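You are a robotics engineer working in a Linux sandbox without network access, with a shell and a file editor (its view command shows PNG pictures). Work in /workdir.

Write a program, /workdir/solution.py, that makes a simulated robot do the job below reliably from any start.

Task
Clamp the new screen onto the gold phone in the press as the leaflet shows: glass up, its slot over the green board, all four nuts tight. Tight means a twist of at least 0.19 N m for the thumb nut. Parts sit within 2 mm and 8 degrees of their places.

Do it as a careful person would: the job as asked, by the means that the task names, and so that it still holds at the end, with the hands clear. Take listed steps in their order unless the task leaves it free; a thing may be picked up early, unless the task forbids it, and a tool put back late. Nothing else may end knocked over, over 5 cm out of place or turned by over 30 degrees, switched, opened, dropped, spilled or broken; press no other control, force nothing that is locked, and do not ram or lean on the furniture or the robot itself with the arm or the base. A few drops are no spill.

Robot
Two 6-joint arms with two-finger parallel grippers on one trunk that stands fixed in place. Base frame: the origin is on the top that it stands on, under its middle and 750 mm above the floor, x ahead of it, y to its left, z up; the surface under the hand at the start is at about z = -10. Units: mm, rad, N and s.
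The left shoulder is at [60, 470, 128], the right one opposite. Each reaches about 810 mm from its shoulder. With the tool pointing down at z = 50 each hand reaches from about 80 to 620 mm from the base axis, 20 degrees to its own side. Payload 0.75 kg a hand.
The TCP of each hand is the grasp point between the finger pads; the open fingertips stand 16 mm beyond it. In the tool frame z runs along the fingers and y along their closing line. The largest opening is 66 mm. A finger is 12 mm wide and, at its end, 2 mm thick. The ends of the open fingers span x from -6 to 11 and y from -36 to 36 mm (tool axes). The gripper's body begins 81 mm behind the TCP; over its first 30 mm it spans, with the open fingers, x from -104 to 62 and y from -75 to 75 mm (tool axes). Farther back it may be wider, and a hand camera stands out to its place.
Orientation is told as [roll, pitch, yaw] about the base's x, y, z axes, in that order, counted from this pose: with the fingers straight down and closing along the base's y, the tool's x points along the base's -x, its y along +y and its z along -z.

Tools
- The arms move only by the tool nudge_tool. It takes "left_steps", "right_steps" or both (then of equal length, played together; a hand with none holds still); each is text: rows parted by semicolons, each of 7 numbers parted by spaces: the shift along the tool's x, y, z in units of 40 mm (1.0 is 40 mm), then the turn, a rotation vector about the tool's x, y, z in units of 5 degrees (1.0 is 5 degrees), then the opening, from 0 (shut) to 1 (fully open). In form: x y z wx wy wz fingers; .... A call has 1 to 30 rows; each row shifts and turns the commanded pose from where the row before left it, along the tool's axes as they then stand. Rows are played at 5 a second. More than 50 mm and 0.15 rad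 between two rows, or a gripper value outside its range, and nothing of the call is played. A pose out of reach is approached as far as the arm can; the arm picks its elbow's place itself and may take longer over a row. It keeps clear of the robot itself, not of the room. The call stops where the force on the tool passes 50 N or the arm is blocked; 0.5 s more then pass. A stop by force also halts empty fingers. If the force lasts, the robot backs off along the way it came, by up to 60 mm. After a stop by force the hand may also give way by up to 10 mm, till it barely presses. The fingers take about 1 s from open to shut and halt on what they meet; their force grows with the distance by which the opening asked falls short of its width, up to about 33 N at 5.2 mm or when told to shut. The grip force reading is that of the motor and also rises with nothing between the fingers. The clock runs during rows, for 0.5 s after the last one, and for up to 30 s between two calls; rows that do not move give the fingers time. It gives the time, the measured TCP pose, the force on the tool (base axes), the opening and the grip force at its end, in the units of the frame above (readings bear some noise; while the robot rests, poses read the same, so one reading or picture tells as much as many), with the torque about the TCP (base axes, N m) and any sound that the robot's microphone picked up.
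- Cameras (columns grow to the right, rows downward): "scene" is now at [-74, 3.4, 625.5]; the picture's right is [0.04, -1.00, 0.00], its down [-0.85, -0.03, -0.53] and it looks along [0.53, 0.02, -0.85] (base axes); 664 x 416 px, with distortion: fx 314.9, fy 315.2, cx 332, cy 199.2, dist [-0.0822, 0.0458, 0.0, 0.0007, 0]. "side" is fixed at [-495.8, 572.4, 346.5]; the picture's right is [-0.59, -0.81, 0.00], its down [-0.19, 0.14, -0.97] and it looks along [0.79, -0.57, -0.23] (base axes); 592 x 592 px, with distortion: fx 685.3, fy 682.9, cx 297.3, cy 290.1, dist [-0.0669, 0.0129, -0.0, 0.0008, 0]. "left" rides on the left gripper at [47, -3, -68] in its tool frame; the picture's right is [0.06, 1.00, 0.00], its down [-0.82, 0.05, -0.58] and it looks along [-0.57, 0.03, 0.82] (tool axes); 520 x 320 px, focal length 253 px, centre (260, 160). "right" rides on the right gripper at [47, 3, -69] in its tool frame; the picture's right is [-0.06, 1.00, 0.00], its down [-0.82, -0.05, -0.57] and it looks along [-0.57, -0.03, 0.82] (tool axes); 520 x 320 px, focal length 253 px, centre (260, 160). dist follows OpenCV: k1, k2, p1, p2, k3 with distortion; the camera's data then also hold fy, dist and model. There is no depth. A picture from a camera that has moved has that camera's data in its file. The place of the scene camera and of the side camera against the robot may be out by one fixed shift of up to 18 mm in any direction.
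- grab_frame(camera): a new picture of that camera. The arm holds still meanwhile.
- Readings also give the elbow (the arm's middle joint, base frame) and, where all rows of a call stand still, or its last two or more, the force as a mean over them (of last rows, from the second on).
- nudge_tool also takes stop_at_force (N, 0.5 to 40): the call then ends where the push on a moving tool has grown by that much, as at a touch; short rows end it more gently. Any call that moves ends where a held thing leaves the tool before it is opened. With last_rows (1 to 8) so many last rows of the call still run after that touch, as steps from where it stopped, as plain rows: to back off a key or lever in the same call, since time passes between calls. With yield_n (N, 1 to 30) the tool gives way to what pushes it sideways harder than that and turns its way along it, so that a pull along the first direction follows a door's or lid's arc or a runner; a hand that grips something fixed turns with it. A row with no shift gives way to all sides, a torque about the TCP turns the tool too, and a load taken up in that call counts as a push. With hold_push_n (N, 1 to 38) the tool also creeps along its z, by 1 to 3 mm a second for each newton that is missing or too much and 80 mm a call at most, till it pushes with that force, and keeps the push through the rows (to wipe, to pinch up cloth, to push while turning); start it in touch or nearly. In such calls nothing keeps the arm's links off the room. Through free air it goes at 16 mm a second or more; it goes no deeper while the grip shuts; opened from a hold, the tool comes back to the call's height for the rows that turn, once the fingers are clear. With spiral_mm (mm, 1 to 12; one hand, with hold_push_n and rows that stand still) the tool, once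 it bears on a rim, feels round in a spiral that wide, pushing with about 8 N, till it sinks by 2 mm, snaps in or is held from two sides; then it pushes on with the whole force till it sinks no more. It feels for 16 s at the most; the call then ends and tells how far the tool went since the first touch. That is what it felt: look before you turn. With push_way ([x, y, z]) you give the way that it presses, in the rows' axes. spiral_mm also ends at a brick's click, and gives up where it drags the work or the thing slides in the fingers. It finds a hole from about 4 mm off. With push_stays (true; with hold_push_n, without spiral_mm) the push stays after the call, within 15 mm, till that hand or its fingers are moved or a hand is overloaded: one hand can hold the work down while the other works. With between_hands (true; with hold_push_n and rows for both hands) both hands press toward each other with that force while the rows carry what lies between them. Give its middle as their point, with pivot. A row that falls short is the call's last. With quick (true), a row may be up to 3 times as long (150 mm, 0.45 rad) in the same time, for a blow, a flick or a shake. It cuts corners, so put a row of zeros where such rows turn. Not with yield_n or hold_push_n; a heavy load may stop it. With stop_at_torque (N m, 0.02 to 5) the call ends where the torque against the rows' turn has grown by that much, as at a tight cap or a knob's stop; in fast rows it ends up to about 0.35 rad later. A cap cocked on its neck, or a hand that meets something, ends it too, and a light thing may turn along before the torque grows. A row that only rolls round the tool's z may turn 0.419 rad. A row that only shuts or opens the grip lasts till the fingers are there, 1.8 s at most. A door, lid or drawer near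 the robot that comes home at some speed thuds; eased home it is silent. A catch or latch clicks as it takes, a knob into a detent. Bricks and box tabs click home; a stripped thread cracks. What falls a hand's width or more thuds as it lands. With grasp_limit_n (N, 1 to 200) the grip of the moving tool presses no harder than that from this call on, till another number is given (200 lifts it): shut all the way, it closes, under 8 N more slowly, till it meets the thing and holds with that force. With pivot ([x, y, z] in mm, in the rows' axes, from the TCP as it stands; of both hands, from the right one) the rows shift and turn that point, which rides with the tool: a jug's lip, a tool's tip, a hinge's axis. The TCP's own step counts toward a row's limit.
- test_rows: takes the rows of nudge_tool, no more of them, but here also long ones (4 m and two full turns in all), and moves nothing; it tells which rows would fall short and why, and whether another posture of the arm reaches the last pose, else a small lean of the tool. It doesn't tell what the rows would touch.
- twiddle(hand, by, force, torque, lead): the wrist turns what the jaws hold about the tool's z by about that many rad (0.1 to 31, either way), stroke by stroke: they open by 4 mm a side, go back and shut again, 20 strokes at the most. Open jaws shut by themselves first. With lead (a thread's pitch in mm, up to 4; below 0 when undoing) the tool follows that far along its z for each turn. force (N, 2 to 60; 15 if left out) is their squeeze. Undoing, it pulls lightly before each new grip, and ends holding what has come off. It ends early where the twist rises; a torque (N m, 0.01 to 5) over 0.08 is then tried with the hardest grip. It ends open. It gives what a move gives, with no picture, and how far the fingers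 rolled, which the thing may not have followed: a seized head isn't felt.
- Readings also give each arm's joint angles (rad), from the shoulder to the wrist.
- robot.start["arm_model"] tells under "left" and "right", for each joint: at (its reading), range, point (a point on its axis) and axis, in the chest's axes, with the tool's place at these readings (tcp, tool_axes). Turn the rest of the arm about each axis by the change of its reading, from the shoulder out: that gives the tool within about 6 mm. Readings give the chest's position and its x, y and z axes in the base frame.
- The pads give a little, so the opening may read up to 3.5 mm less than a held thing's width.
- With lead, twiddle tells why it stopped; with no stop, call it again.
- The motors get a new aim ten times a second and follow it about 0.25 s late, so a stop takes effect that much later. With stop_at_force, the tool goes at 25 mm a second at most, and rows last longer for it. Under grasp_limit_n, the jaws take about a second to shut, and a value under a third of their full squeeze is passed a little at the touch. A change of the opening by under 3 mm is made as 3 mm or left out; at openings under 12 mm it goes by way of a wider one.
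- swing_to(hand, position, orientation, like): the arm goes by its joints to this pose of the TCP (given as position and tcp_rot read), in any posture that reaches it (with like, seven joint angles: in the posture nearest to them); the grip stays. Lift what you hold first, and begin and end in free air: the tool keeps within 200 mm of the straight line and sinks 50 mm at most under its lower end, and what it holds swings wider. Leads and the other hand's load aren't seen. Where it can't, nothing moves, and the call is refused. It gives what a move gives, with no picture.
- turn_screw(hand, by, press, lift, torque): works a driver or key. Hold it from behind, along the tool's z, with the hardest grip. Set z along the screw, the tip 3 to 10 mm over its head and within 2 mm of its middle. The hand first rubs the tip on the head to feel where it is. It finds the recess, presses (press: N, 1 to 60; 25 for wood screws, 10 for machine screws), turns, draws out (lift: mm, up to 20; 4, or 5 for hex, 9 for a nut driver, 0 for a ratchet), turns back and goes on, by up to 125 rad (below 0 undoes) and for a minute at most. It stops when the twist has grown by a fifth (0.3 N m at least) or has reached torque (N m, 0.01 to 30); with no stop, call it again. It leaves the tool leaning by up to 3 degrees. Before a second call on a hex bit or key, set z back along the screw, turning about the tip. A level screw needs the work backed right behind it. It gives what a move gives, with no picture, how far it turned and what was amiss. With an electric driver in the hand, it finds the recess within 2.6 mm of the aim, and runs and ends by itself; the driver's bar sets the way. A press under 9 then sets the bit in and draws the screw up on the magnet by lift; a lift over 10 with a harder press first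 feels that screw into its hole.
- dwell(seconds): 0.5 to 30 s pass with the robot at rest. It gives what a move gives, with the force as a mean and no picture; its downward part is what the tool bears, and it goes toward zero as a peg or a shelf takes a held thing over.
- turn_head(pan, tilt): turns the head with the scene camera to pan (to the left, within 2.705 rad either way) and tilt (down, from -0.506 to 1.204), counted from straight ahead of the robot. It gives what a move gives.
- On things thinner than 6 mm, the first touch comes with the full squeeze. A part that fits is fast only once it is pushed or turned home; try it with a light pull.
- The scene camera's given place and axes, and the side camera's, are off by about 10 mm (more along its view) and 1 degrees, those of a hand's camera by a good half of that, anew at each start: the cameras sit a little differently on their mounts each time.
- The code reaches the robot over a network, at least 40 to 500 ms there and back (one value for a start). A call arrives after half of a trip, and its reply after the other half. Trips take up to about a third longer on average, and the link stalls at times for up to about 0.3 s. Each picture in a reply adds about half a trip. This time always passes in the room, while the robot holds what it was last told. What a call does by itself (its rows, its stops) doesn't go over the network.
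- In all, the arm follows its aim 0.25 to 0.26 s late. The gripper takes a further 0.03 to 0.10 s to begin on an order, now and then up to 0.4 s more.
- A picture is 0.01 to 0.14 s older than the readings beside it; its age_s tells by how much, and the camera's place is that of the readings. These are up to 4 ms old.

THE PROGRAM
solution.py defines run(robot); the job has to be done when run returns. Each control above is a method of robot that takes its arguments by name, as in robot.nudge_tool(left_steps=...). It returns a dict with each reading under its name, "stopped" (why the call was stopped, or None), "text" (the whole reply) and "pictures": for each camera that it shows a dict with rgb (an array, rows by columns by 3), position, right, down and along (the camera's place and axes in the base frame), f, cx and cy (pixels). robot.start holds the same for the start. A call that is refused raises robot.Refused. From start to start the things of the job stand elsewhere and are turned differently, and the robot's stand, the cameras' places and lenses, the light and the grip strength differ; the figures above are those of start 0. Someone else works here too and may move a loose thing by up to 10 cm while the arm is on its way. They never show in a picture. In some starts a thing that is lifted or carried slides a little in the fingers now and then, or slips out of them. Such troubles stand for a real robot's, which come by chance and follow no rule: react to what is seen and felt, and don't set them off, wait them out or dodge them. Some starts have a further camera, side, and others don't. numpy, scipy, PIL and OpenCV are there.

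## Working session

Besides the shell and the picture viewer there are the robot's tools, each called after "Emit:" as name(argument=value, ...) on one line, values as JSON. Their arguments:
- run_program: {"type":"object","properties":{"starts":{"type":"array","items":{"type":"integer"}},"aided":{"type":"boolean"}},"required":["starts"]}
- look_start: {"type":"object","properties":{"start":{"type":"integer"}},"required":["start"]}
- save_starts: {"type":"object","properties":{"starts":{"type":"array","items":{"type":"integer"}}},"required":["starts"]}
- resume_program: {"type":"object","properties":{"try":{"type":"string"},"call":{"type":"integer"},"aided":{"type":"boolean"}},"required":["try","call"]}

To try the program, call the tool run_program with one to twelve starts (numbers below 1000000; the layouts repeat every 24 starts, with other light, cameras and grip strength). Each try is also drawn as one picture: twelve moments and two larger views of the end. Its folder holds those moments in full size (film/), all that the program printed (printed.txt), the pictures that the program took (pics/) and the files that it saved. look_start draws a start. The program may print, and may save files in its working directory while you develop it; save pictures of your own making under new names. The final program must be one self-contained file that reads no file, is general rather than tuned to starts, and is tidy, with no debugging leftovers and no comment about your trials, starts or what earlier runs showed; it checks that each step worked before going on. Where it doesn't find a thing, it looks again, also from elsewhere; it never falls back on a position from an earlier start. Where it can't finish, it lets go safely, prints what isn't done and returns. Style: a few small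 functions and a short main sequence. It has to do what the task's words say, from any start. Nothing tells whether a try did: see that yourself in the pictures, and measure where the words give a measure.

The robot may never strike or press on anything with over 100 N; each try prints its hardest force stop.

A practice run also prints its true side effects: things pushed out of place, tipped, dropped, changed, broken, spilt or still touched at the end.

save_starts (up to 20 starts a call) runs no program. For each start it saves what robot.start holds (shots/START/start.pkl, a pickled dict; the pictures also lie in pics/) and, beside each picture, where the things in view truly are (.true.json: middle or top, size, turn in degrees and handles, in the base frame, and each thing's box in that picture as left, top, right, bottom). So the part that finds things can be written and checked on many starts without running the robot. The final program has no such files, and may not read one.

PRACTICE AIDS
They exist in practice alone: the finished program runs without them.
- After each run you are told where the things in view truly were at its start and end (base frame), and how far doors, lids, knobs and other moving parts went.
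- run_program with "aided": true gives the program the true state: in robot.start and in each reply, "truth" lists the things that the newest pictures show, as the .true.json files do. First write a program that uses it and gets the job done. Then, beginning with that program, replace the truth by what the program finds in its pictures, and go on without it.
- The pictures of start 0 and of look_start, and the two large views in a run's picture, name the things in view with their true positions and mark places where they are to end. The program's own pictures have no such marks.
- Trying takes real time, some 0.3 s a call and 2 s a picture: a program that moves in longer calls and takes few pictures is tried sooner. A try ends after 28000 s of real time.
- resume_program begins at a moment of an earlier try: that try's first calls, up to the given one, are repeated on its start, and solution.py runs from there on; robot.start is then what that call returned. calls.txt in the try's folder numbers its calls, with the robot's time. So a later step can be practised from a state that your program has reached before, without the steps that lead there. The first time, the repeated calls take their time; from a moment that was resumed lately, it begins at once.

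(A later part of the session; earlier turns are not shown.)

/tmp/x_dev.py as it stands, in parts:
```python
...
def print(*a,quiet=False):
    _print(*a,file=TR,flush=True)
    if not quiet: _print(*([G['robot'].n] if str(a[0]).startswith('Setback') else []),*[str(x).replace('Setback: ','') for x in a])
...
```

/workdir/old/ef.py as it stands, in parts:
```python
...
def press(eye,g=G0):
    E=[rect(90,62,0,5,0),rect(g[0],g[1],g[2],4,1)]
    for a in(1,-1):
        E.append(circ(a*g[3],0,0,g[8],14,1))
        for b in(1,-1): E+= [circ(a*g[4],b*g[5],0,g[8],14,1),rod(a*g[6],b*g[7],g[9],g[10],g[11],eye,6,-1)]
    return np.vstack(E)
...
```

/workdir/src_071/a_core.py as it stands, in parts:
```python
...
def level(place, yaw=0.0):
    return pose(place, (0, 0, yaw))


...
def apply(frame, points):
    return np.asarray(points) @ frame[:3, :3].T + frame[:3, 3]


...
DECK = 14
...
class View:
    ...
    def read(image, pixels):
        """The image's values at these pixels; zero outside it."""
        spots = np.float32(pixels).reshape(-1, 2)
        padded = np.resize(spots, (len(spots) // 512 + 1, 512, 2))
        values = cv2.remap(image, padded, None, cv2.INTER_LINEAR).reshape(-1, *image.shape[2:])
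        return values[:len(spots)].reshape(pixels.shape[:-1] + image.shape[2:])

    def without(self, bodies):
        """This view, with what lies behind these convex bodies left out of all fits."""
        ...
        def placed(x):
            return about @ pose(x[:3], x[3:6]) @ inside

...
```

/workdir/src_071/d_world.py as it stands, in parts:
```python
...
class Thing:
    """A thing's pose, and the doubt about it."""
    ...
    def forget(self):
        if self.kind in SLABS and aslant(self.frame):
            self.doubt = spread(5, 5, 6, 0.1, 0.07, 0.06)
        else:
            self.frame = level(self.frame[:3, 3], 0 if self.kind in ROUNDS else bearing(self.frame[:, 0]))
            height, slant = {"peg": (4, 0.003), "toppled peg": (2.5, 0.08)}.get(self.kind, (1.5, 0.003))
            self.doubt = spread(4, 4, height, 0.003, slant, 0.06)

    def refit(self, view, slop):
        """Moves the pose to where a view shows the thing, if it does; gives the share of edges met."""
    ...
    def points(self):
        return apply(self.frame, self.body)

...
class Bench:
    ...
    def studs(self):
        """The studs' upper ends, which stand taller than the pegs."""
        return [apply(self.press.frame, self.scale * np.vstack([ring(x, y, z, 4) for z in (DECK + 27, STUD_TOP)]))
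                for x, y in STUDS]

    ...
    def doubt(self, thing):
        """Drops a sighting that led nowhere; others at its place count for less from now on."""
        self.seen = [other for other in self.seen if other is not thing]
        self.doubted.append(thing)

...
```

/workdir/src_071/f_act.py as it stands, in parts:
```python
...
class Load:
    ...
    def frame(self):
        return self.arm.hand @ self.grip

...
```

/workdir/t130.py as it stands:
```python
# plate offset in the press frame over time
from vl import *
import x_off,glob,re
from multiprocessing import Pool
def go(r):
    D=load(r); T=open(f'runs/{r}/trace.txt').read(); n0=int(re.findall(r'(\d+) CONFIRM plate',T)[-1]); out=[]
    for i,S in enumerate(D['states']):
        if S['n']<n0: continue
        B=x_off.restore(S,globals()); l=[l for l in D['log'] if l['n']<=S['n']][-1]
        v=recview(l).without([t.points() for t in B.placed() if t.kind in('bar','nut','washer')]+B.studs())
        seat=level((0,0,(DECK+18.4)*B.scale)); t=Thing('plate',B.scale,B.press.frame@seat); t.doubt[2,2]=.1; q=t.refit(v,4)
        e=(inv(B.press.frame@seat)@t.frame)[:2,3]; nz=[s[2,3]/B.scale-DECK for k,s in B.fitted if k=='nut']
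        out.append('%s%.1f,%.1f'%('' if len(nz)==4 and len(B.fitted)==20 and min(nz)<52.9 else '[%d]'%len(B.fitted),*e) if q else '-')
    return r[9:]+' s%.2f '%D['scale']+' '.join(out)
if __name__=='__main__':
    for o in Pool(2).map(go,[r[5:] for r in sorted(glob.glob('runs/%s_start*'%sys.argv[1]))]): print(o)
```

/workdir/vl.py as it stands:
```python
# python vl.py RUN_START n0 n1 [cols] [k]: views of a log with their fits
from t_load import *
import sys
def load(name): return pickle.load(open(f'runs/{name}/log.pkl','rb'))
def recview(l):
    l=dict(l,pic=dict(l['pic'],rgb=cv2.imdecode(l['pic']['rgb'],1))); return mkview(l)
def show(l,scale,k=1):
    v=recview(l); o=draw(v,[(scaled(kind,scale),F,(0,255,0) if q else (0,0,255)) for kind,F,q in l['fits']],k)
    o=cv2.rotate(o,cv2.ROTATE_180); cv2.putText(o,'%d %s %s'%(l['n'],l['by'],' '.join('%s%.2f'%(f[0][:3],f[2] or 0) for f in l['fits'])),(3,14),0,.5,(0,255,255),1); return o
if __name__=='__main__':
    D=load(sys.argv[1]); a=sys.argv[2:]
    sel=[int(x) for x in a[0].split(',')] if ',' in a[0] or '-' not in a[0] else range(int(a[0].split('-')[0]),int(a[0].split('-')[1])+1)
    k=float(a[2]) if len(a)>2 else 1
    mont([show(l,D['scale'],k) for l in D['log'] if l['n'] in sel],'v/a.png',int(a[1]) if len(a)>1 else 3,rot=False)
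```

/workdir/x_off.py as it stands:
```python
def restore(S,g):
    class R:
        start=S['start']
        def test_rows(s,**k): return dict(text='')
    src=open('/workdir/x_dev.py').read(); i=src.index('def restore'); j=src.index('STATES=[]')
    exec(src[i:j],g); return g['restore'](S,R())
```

```bash
cd /workdir && cat > t131.py <<'E'
# nut steps with plate offset
from vl import *
import x_off,glob,re
from multiprocessing import Pool
def go(r):
    D=load(r); T=open(f'runs/{r}/trace.txt').read(); out=[r+' s%.2f'%D['scale']]; prev=None
    C={c[0]:c[3] for c in D['calls']}
    sw=[(int(a),float(b),float(c)) for a,b,c in re.findall(r'(\d+) swivel (\S+) roll \S+ T (\S+)',T)]
    for i,S in enumerate(D['states']):
        if len(S['rest']['fitted'])<20: continue
        B=x_off.restore(S,globals()); l=[l for l in D['log'] if l['n']<=S['n']][-1]
        v=recview(l).without([t.points() for t in B.placed() if t.kind in('bar','nut','washer')]+B.studs())
        seat=level((0,0,(DECK+18.4)*B.scale)); t=Thing('plate',B.scale,B.press.frame@seat); t.doubt[2,2]=.1; q=t.refit(v,4)
        e=(inv(B.press.frame@seat)@t.frame)[:2,3]; nz={('+-'[int(s[0,3]<0)]+'+-'[int(s[1,3]<0)]):s[2,3]/B.scale-DECK for k,s in B.fitted if k=='nut'}
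        clock=C[S['n']].get('clock') or C[S['n']-1]['clock']
        if prev:
            k=max(nz,key=lambda k:prev[0][k]-nz[k]); tq=[c for a,b,c in sw if prev[2]<a<=S['n']]
            if tq or len(out)<6: out.append(' %d %s %.1f dt%d  x%.1f y%.1f  T %s'%(S['n'],k,nz[k],clock-prev[1],*e,' '.join('%d'%(100*np.mean(a)) for a in np.array_split(tq,min(4,len(tq)))) if tq else ''))
        prev=nz,clock,S['n']
    return '\n'.join(out[:1]+out[-int(sys.argv[2]):])
if __name__=='__main__':
    for o in Pool(2).map(go,['071_start'+s for s in sys.argv[1].split(',')]): print(o)
E
python t131.py 162,150,163,166,161,165 14
```

```text
071_start162 s0.96
 971 -- 47.0 dt126  x-0.8 y-1.0  T 
 1035 -+ 47.0 dt95  x-1.2 y-0.9  T 
 1073 -+ 46.4 dt44  x-1.7 y-1.0  T 12 12 14 9
 1096 -- 46.6 dt29  x-2.4 y-0.3  T 11 16 15 15
 1130 +- 46.4 dt66  x-2.3 y-0.6  T 14 13 15 17
 1164 ++ 46.1 dt46  x-2.9 y-0.1  T 15 16 17 20
 1193 +- 45.9 dt35  x-2.7 y-0.3  T 18 25 28 33
 1232 -- 45.9 dt74  x-2.8 y-0.3  T 14 15 13 26
 1265 -+ 45.7 dt39  x-2.8 y0.1  T 16 21 34 48
 1291 -- 45.7 dt28  x-2.6 y-0.6  T 32 46 44 48
 1344 +- 45.5 dt88  x-2.6 y-0.7  T 27 39 37 43
 1366 ++ 45.8 dt30  x-2.4 y-0.0  T 15 37 39 61
 1414 +- 45.1 dt53  x-2.6 y-0.8  T 42 49 38 34
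 1470 -- 45.4 dt84  x-2.7 y-0.8  T 34 41 37 49
071_start150 s0.95
 1019 -+ 47.0 dt92  x1.5 y-0.0  T 
 1091 ++ 47.0 dt129  x1.8 y0.4  T 
 1117 ++ 46.5 dt33  x1.8 y0.1  T 12 17 14 17
 1143 -+ 46.4 dt32  x0.8 y0.0  T 14 15 15 13
 1176 -- 46.5 dt65  x-1.3 y0.4  T 12 18 15 19
 1210 +- 46.0 dt46  x-0.8 y0.2  T 15 13 18 23
 1236 -- 45.9 dt33  x-0.9 y0.3  T 15 11 17 17
 1276 -+ 45.9 dt67  x-0.8 y0.6  T 20 30 32 35
 1311 ++ 45.6 dt40  x-0.9 y0.5  T 15 30 44 51
 1331 -+ 45.8 dt28  x-1.2 y0.3  T 22 24 69
 1357 -- 45.9 dt58  x-1.3 y-0.1  T 72
 1379 +- 45.8 dt26  x-1.0 y-0.2  T 24 30 56 50
 1397 -- 45.9 dt27  x-1.2 y-0.0  T 73
 1427 -+ 45.7 dt60  x-1.1 y0.2  T 72
071_start163 s0.93
 1549 -- 45.5 dt48  x0.8 y0.1  T 16 15 11 18
 1575 -+ 45.4 dt37  x0.4 y0.1  T 15 11 13 13
 1610 ++ 45.4 dt68  x0.8 y0.2  T 11 8 11 15
 1648 +- 45.0 dt52  x1.4 y-0.0  T 8 12 12 12
 1674 ++ 44.9 dt36  x1.6 y0.2  T 17 16 18 14
 1710 -+ 44.8 dt70  x1.6 y0.5  T 15 15 12 10
 1742 -- 44.5 dt49  x1.9 y-0.2  T 14 13 23 19
 1768 -+ 44.4 dt37  x1.5 y0.2  T 9 18 21 28
 1804 ++ 44.4 dt67  x1.7 y0.2  T 13 19 36 57
 1833 +- 44.4 dt38  x2.0 y0.0  T 13 18 28 51
 1869 -- 44.3 dt69  x2.1 y-0.2  T 17 27 52 74
 1906 -+ 44.0 dt52  x1.8 y0.4  T 13 38 48 59
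 1926 -- 44.2 dt28  x1.8 y-0.2  T 69
 1961 +- 44.3 dt72  x1.9 y0.2  T 47 54 73
071_start166 s1.07
 1279 +- 45.9 dt68  x0.0 y0.5  T 16 12 15 11
 1319 ++ 45.7 dt48  x0.1 y0.5  T 12 13 14 13
 1378 -+ 45.4 dt88  x-0.6 y0.7  T 17 17 18 18
 1415 -- 45.3 dt43  x0.2 y0.9  T 18 17 14 17
 1466 +- 45.0 dt85  x0.7 y0.1  T 15 14 14 11
 1504 ++ 44.9 dt46  x2.3 y-0.5  T 13 10 15 16
 1545 -+ 44.7 dt69  x1.5 y-0.1  T 17 16 19 17
 1578 -- 44.5 dt43  x2.9 y0.2  T 15 24 26 36
 1624 +- 44.4 dt80  x2.3 y0.0  T 12 16 26 58
 1657 ++ 44.4 dt38  x2.1 y0.5  T 22 30 38 41
 1702 -+ 44.3 dt72  x1.8 y0.8  T 23 34 44 50
 1721 -- 44.4 dt24  x2.8 y0.2  T 55 80
 1741 -+ 44.3 dt31  x1.7 y0.8  T 93
 1771 ++ 44.3 dt56  x2.1 y0.4  T 46 90
071_start161 s1.06
 1139 -+ 47.0 dt138  x-1.2 y-0.5  T 
 1197 ++ 47.0 dt109  x-0.6 y-0.2  T 
 1271 +- 47.0 dt158  x-0.6 y-0.8  T 
 1334 -- 47.0 dt123  x-0.9 y-0.6  T 
 1361 -- 46.4 dt47  x-0.7 y-0.5  T 19 22 18 19
 1386 +- 46.4 dt46  x-0.3 y-0.8  T 14 14 15 19
 1421 ++ 46.4 dt82  x-0.1 y-0.1  T 17 14 20 16
 1458 -+ 46.0 dt61  x-1.2 y-0.1  T 17 24 29 42
 1483 ++ 46.1 dt43  x-0.6 y0.2  T 19 27 22 74
 1535 +- 46.0 dt97  x-0.5 y-0.7  T 31 33 40 53
 1567 -- 45.9 dt53  x-0.8 y-0.4  T 22 27 33 51
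 1598 -+ 45.9 dt71  x-1.0 y0.1  T 51 39 75
 1625 ++ 46.1 dt63  x-0.5 y0.3  T 63
 1656 +- 45.9 dt68  x-0.4 y-0.5  T 50 60 56
071_start165 s1.02
 1208 -+ 47.0 dt97  x-1.1 y0.3  T 
 1234 -+ 46.5 dt36  x-0.9 y0.3  T 19 14 16 17
 1260 -- 46.5 dt38  x-0.8 y0.2  T 17 18 14 17
 1296 +- 46.4 dt74  x-0.7 y-0.0  T 12 11 13 14
 1327 ++ 46.0 dt51  x-0.5 y0.5  T 15 12 12 14
 1353 +- 45.9 dt38  x-0.5 y0.5  T 12 15 15 18
 1389 -- 46.0 dt76  x-0.9 y0.9  T 15 14 19 13
 1423 -+ 45.5 dt50  x-1.4 y0.8  T 15 23 36 39
 1456 -- 45.5 dt42  x-1.1 y0.3  T 29 37 42 51
 1492 +- 45.5 dt76  x-0.3 y-0.0  T 12 14 38 85
 1534 ++ 45.4 dt56  x-0.9 y0.7  T 17 19 36 52
 1565 -+ 45.4 dt65  x-1.4 y0.6  T 63
 1597 -- 45.4 dt56  x-1.2 y0.4  T 56 50 62 61
 1628 +- 45.4 dt73  x0.2 y-0.4  T 77
```

```bash
cd /workdir && cat > t132.py <<'E'
# every view: plate offset
from vl import *
import x_off,glob,re
from multiprocessing import Pool
def go(a):
    r,n0,n1=a.split(':'); r='071_start'+r if '_' not in r else r; n0,n1=int(n0),int(n1)
    D=load(r); out=[r]; C={c[0]:c[3] for c in D['calls']}
    for l in D['log']:
        if not n0<=l['n']<=n1: continue
        S=[S for S in D['states'] if S['n']<=l['n']][-1]; B=x_off.restore(S,globals())
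        v=recview(l); B.press.forget(); qp=B.press.refit(v,8)
        v=v.without([t.points() for t in B.placed() if t.kind in('bar','nut','washer')]+B.studs())
        seat=level((0,0,(DECK+18.4)*B.scale)); t=Thing('plate',B.scale,B.press.frame@seat); t.doubt[2,2]=.1; q=t.refit(v,4)
        e=(inv(B.press.frame@seat)@t.frame)[:2,3]; h=apply(inv(B.press.frame),l['hand'][:3,3])
        out.append(' %d t%d %s %s x%.1f y%.1f q%.1f,%.1f sd%.1f'%(l['n'],C[l['n']].get('clock') or C[l['n']-1]['clock'],l['by'][:6],'+-'[int(h[0]<0)]+'+-'[int(h[1]<0)],*e,qp,q,t.doubt[0,0]**.5))
    return '\n'.join(out)
if __name__=='__main__':
    for o in Pool(2).map(go,sys.argv[1:]): print(o)
E
python t132.py 162:1030:1200 150:1085:1240 166:1375:1630 163:1575:1770; for s in 162 150 166; do grep "^step" runs/071_start$s/trace.txt | awk '{printf "%s:%s ", $2,$7}'; echo; done
```

```text
071_start162
 1035 t1597 turn_n -+ x-1.3 y-0.8 q0.8,1.0 sd0.1
 1038 t1603 __init -+ x-1.2 y-0.5 q0.9,1.0 sd0.2
 1046 t1611 regrip -+ x-1.0 y-1.0 q0.9,1.0 sd0.2
 1060 t1625 regrip -+ x-0.8 y-1.1 q1.0,1.0 sd0.3
 1073 t1642 turn_n -+ x-1.6 y-1.0 q0.9,1.0 sd0.2
 1076 t1648 __init -- x-1.7 y-1.0 q0.9,1.0 sd0.2
 1082 t1654 regrip -- x-1.7 y0.5 q0.9,1.0 sd0.1
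 1096 t1672 turn_n -- x-2.3 y-0.2 q0.9,0.9 sd0.1
 1109 t1711 __init +- x-2.1 y-0.7 q0.8,1.0 sd1.2
 1115 t1718 regrip +- x-2.6 y-0.4 q1.0,1.0 sd0.3
 1130 t1738 turn_n +- x-2.2 y-0.5 q0.9,1.0 sd0.2
 1133 t1746 __init ++ x-1.2 y0.3 q0.8,0.9 sd0.1
 1141 t1754 regrip ++ x-2.8 y-0.3 q0.9,0.9 sd0.3
 1164 t1785 turn_n ++ x-2.8 y0.1 q0.8,1.0 sd0.2
 1167 t1790 __init +- x-2.1 y-0.4 q0.8,0.9 sd0.4
 1175 t1798 regrip +- x-3.1 y-0.6 q1.0,1.0 sd0.3
 1193 t1821 turn_n +- x-2.6 y-0.2 q0.9,1.0 sd0.2
071_start150
 1086 t1758 regrip ++ x1.8 y0.2 q0.9,0.9 sd0.1
 1091 t1766 turn_n ++ x1.9 y0.6 q0.9,1.0 sd0.2
 1094 t1772 __init ++ x1.5 y-0.0 q0.9,1.0 sd0.1
 1102 t1780 regrip ++ x1.9 y0.5 q1.0,1.0 sd0.1
 1117 t1799 turn_n ++ x1.9 y0.3 q0.8,1.0 sd0.1
 1120 t1805 __init -+ x-0.0 y0.2 q0.8,1.0 sd4.0
 1128 t1813 regrip -+ x1.5 y-0.3 q1.0,1.0 sd0.1
 1143 t1832 turn_n -+ x0.9 y0.1 q0.9,1.0 sd0.1
 1157 t1874 __init -- x-0.8 y-0.1 q0.9,0.9 sd0.2
 1163 t1881 regrip -- x-0.4 y-0.1 q0.9,0.9 sd0.3
 1176 t1897 turn_n -- x-1.2 y0.3 q0.9,1.0 sd0.1
 1179 t1902 __init +- x-0.9 y0.5 q0.8,1.0 sd0.1
 1187 t1910 regrip +- x-0.5 y-0.1 q0.8,1.0 sd0.1
 1210 t1944 turn_n +- x-0.8 y0.1 q1.0,1.0 sd0.1
 1213 t1951 __init -- x-1.0 y0.2 q0.9,0.9 sd0.2
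 1221 t1960 regrip -- x-0.3 y0.3 q1.0,0.9 sd0.3
 1236 t1977 turn_n -- x-1.0 y0.3 q0.9,1.0 sd0.1
071_start166
 1378 t2114 turn_n -+ x-0.6 y0.8 q0.8,1.0 sd0.2
 1381 t2120 __init -- x-0.8 y0.1 q0.8,0.9 sd0.2
 1389 t2128 regrip -- x-0.2 y2.2 q0.8,1.0 sd0.1
 1402 t2143 regrip -- x-0.2 y2.2 q0.8,1.0 sd0.1
 1415 t2158 turn_n -- x0.1 y0.9 q0.8,0.9 sd0.1
 1428 t2197 __init +- x2.1 y0.5 q0.9,0.9 sd0.2
 1436 t2205 regrip +- x-0.4 y0.4 q0.9,1.0 sd0.3
 1453 t2225 regrip +- x-0.4 y0.4 q0.9,1.0 sd0.4
 1466 t2243 turn_n +- x0.7 y0.1 q0.9,1.0 sd0.2
 1469 t2251 __init ++ x1.4 y-0.5 q0.9,1.0 sd0.1
 1475 t2257 regrip ++ x1.3 y-0.4 q0.9,1.0 sd0.3
 1490 t2274 regrip ++ x1.8 y-0.7 q0.9,1.0 sd0.3
 1504 t2290 turn_n ++ x2.3 y-0.6 q0.8,1.0 sd0.1
 1516 t2325 __init -+ x1.7 y-0.4 q0.9,1.0 sd0.2
 1522 t2331 regrip -+ x1.9 y-0.7 q0.9,1.0 sd0.2
 1534 t2345 regrip -+ x2.0 y-0.5 q0.9,1.0 sd0.3
 1545 t2359 turn_n -+ x1.6 y-0.1 q0.9,1.0 sd0.2
 1548 t2365 __init -- x-1.0 y-1.0 q0.9,0.6 sd0.2
 1556 t2373 regrip -- x1.9 y1.2 q0.8,1.0 sd0.1
 1578 t2402 turn_n -- x2.8 y0.2 q0.9,0.9 sd0.2
 1591 t2441 __init +- x2.5 y0.1 q0.9,0.9 sd0.4
 1597 t2447 regrip +- x1.5 y-0.0 q0.8,0.9 sd0.4
 1612 t2464 regrip +- x0.5 y0.0 q0.9,0.9 sd0.6
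 1624 t2483 turn_n +- x2.2 y0.1 q0.8,1.0 sd0.2
 1627 t2490 __init ++ x2.3 y0.6 q0.8,1.0 sd0.1
071_start163
 1575 t2423 turn_n -+ x0.4 y0.2 q0.9,1.0 sd0.1
 1589 t2464 __init ++ x0.8 y-0.4 q0.9,1.0 sd0.1
 1595 t2472 regrip ++ x0.3 y0.5 q0.9,1.0 sd0.3
 1610 t2492 turn_n ++ x0.8 y0.3 q0.8,1.0 sd0.1
 1613 t2498 __init +- x1.0 y0.3 q0.9,0.9 sd0.4
 1621 t2507 regrip +- x0.4 y0.4 q1.0,1.0 sd0.3
 1637 t2526 regrip +- x4.4 y0.4 q1.0,1.0 sd0.4
 1648 t2545 turn_n +- x1.4 y-0.1 q0.8,1.0 sd0.1
 1651 t2553 __init ++ x1.5 y-0.6 q0.8,1.0 sd0.1
 1659 t2562 regrip ++ x1.1 y0.5 q1.0,1.0 sd0.3
 1674 t2581 turn_n ++ x1.5 y0.1 q0.9,1.0 sd0.1
 1688 t2622 __init -+ x1.1 y0.0 q0.9,1.0 sd0.1
 1694 t2630 regrip -+ x1.4 y-0.3 q0.9,1.0 sd0.2
 1710 t2651 turn_n -+ x1.4 y0.6 q0.9,1.0 sd0.2
 1713 t2657 __init -- x1.2 y0.0 q0.9,0.9 sd0.2
 1721 t2666 regrip -- x1.5 y0.4 q0.9,1.0 sd0.1
 1742 t2700 turn_n -- x1.8 y-0.2 q0.9,1.0 sd0.2
 1745 t2708 __init -+ x1.6 y0.4 q0.9,1.0 sd0.1
 1753 t2717 regrip -+ x2.0 y-0.5 q0.9,1.0 sd0.2
 1768 t2737 turn_n -+ x1.5 y0.2 q0.9,1.0 sd0.2
0:91 1:311 2:345 3:386 4:424 5:471 6:506 7:559 8:617 9:668 10:749 11:793 12:834 13:892 14:949 15:997 16:1056 17:1099 18:1137 19:1189 20:1231 20:1585 20:1879 20:2158 20:2394 20:2518 20:2705 20:2878 20:3043 20:3157 20:3331 20:3440 20:3509 20:3702 20:3805 20:3952 20:4133 
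0:80 1:302 2:353 3:402 4:445 5:508 6:555 7:720 8:781 9:852 10:900 11:946 12:985 13:1038 14:1079 15:1125 16:1170 17:1215 18:1256 19:1302 20:1344 20:1726 20:1996 20:2234 20:2519 20:2636 20:2852 20:3065 20:3244 20:3376 20:3515 20:3645 20:3739 20:3881 20:3967 20:4043 20:4169 
0:85 1:325 2:361 3:400 4:438 5:479 6:530 7:585 8:639 9:729 10:810 10:846 11:916 12:963 13:1014 14:1064 15:1146 16:1194 17:1248 18:1299 19:1353 20:1422 20:1934 20:2176 20:2475 20:2726 20:2835 20:2925 20:3092 20:3223 20:3371 20:3492 20:3705 20:3871 20:4136 20:4455 20:4674 20:4829 20:5081 20:5206 20:5392 20:5475 20:5586 20:5726 
```

```bash
cd /workdir && python t130.py 061 2>&1 | sed 's/\[1[3-9]\][^ ]* //g' | cut -c1-420
```

```text
multiprocessing.pool.RemoteTraceback: 
"""
Traceback (most recent call last):
  File "/workdir/t130.py", line 6, in go
    D=load(r); T=open(f'runs/{r}/trace.txt').read(); n0=int(re.findall(r'(\d+) CONFIRM plate',T)[-1]); out=[]
                                                            ~~~~~~~~~~~~~~~~~~~~~~~~~~~~~~~~~~~~^^^^
IndexError: list index out of range
"""

The above exception was the direct cause of the following exception:

Traceback (most recent call last):
  File "/workdir/t130.py", line 16, in <module>
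    for o in Pool(2).map(go,[r[5:] for r in sorted(glob.glob('runs/%s_start*'%sys.argv[1]))]): print(o)
             ~~~~~~~~~~~^^^^^^^^^^^^^^^^^^^^^^^^^^^^^^^^^^^^^^^^^^^^^^^^^^^^^^^^^^^^^^^^^^^^^
IndexError: list index out of range
```

```bash
cd /workdir && sed -i "s|D=load(r); T=open(f'runs/{r}/trace.txt').read(); n0=int(re.findall(r'(\\\\d+) CONFIRM plate',T)\[-1\])|D=load(r); T=open(f'runs/{r}/trace.txt').read(); n0=int((['99999']+re.findall(r'(\\\\d+) CONFIRM plate',T))[-1])|" t130.py && python t130.py 061 2>&1 | sed 's/\[1[3-9]\][^ ]* //g' | cut -c1-420
```

```text
120 s0.96 
121 s1.06 [10]-0.1,-0.1 [11]-0.4,-0.3 [11]-0.6,-0.1 [12]-0.8,-0.2 [20]-0.0,-0.0 -0.6,0.3 -0.3,-0.0 -0.4,0.3 -0.6,-0.0 -0.5,0.2 -0.5,0.3 -0.4,-0.1 -0.5,0.1 -0.2,-0.3 -0.4,0.2 -0.8,-0.1 -0.7,0.0 -0.7,-0.6 -0.9,-0.1 -0.7,-0.7 -0.6,0.2
122 s0.93 [10]-1.1,2.7 [11]-1.2,2.2 [12]-1.5,1.8 [20]-0.1,0.1 0.3,0.2 0.2,0.1 0.2,0.1 0.0,0.5 0.1,0.4 0.3,0.2 0.3,0.2 -0.0,-0.0 0.2,0.2 0.2,0.1 0.2,0.1 0.2,-0.1 0.5,0.2 0.4,0.3 0.4,0.3 0.4,0.1 0.1,-0.3
123 s0.97 [10]-0.5,0.8 [11]-0.7,1.2 [12]-0.4,1.0 [20]-0.3,0.1 -0.8,0.1 -0.5,0.2 -0.5,0.3 - -2.2,1.1 -1.8,1.0 -1.8,1.2 -2.0,0.9 -1.9,1.1 -2.1,1.5 -1.9,1.5 -1.8,1.3 -1.6,1.7 -1.9,1.1 -1.7,1.4 -2.3,0.7 -1.7,0.7 -1.7,0.8 -2.2,0.6
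125 s0.95 
127 s1.04 [10]1.2,0.0 [11]1.1,0.1 [11]0.9,0.1 [12]1.1,0.3 [20]1.4,0.4 0.6,-0.1 1.3,-0.3 1.3,-0.3 1.3,-0.3 1.3,-0.1 1.5,-0.2 1.1,-0.2 0.2,-0.2 0.6,-0.1 0.7,-0.4 0.5,-0.5 0.8,-0.4 0.6,0.0 0.2,0.2 0.6,-0.2 0.7,-0.3
128 s0.95 [10]-1.0,-0.3 [11]-0.0,-0.4 [12]-0.2,-0.3 [20]0.0,-1.1 -1.2,-0.9 -1.2,-0.8 1.7,-0.3 -1.2,-1.0 -1.3,-0.9 -0.9,-0.7 -1.3,-0.8 -1.2,-0.8 -1.0,-1.6 1.4,-1.0 -0.7,-1.5 1.2,-0.5 -0.8,-1.0 -0.2,-0.9 -0.4,-0.5 -0.2,-0.7 -0.4,-1.3 -0.3,-1.3 -0.3,-0.9 -0.4,-0.6
134 s0.96 [10]3.0,0.0 [11]-1.2,0.2 [12]-1.0,-0.1 [20]-1.0,-0.7 -0.8,-0.9 -0.6,-0.8 -0.5,-0.6 -0.8,-0.4 -0.9,-0.4 -0.6,-0.5 -0.7,-0.4 -0.6,-0.3 -0.7,-0.7 -0.8,-0.1 -1.3,-0.1 -1.0,-0.2 -1.2,-0.7 -1.3,-0.1 0.8,0.3 -1.1,-0.9
136 s0.95 [10]-1.1,-1.7 [11]-1.3,-1.3 [11]-1.5,-1.3 [11]-1.4,-1.4 [12]0.5,-2.2 [20]1.1,0.4 1.4,0.1 1.4,0.4 0.8,0.4 1.2,0.2 1.6,0.2 1.4,0.2 1.7,0.3 1.9,-0.1 1.9,0.9 1.6,0.8 1.8,0.4 1.7,0.9 1.9,1.0 1.8,0.1 1.5,1.0 1.5,1.1 1.9,0.6 1.8,1.3 1.8,0.4
139 s0.93 [10]-0.5,0.2 [11]-0.5,0.1 [11]-0.3,0.4 [11]-0.3,0.3 [11]-0.3,0.4 [11]-0.2,0.4 [11]-0.3,0.4 [11]-0.3,0.4 [11]-0.3,0.4 [11]-0.3,0.3 [11]-0.2,0.4 [11]-0.2,0.5 [11]-0.3,0.4
140 s0.93 [10]-1.6,-0.8 [11]-1.1,-0.3 [12]-1.3,-0.3 [20]-1.9,1.2 -0.5,1.0 -0.6,1.0 -1.0,0.7 -1.2,0.6 -1.3,1.0 -0.7,0.9 -0.6,0.9 -1.2,1.0 -0.5,0.9 -0.8,1.0 -1.3,0.8 -0.8,1.0 -0.5,1.0 -0.7,1.1 -1.1,0.7 -0.6,0.2 -0.8,0.3 -1.0,0.0 -0.4,0.6 -0.7,0.3 -1.2,0.3 -0.8,-0.0 -1.3,0.0 -0.9,-0.1 -0.7,0.7 -1.2,0.6 -0.9,0.6 -0.7,0.1
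143 s1.04 [10]0.1,-0.7 [11]0.3,-0.1 [12]0.0,-0.4 - - [20]0.8,0.2 0.5,-0.2 -0.1,-0.2 0.0,0.1 -0.2,0.0 0.0,0.2 0.1,0.0 0.0,-0.1 -0.1,0.2 -0.5,-0.1 -0.4,-0.1 -1.0,0.0 -0.5,-0.1 -0.6,0.2
```

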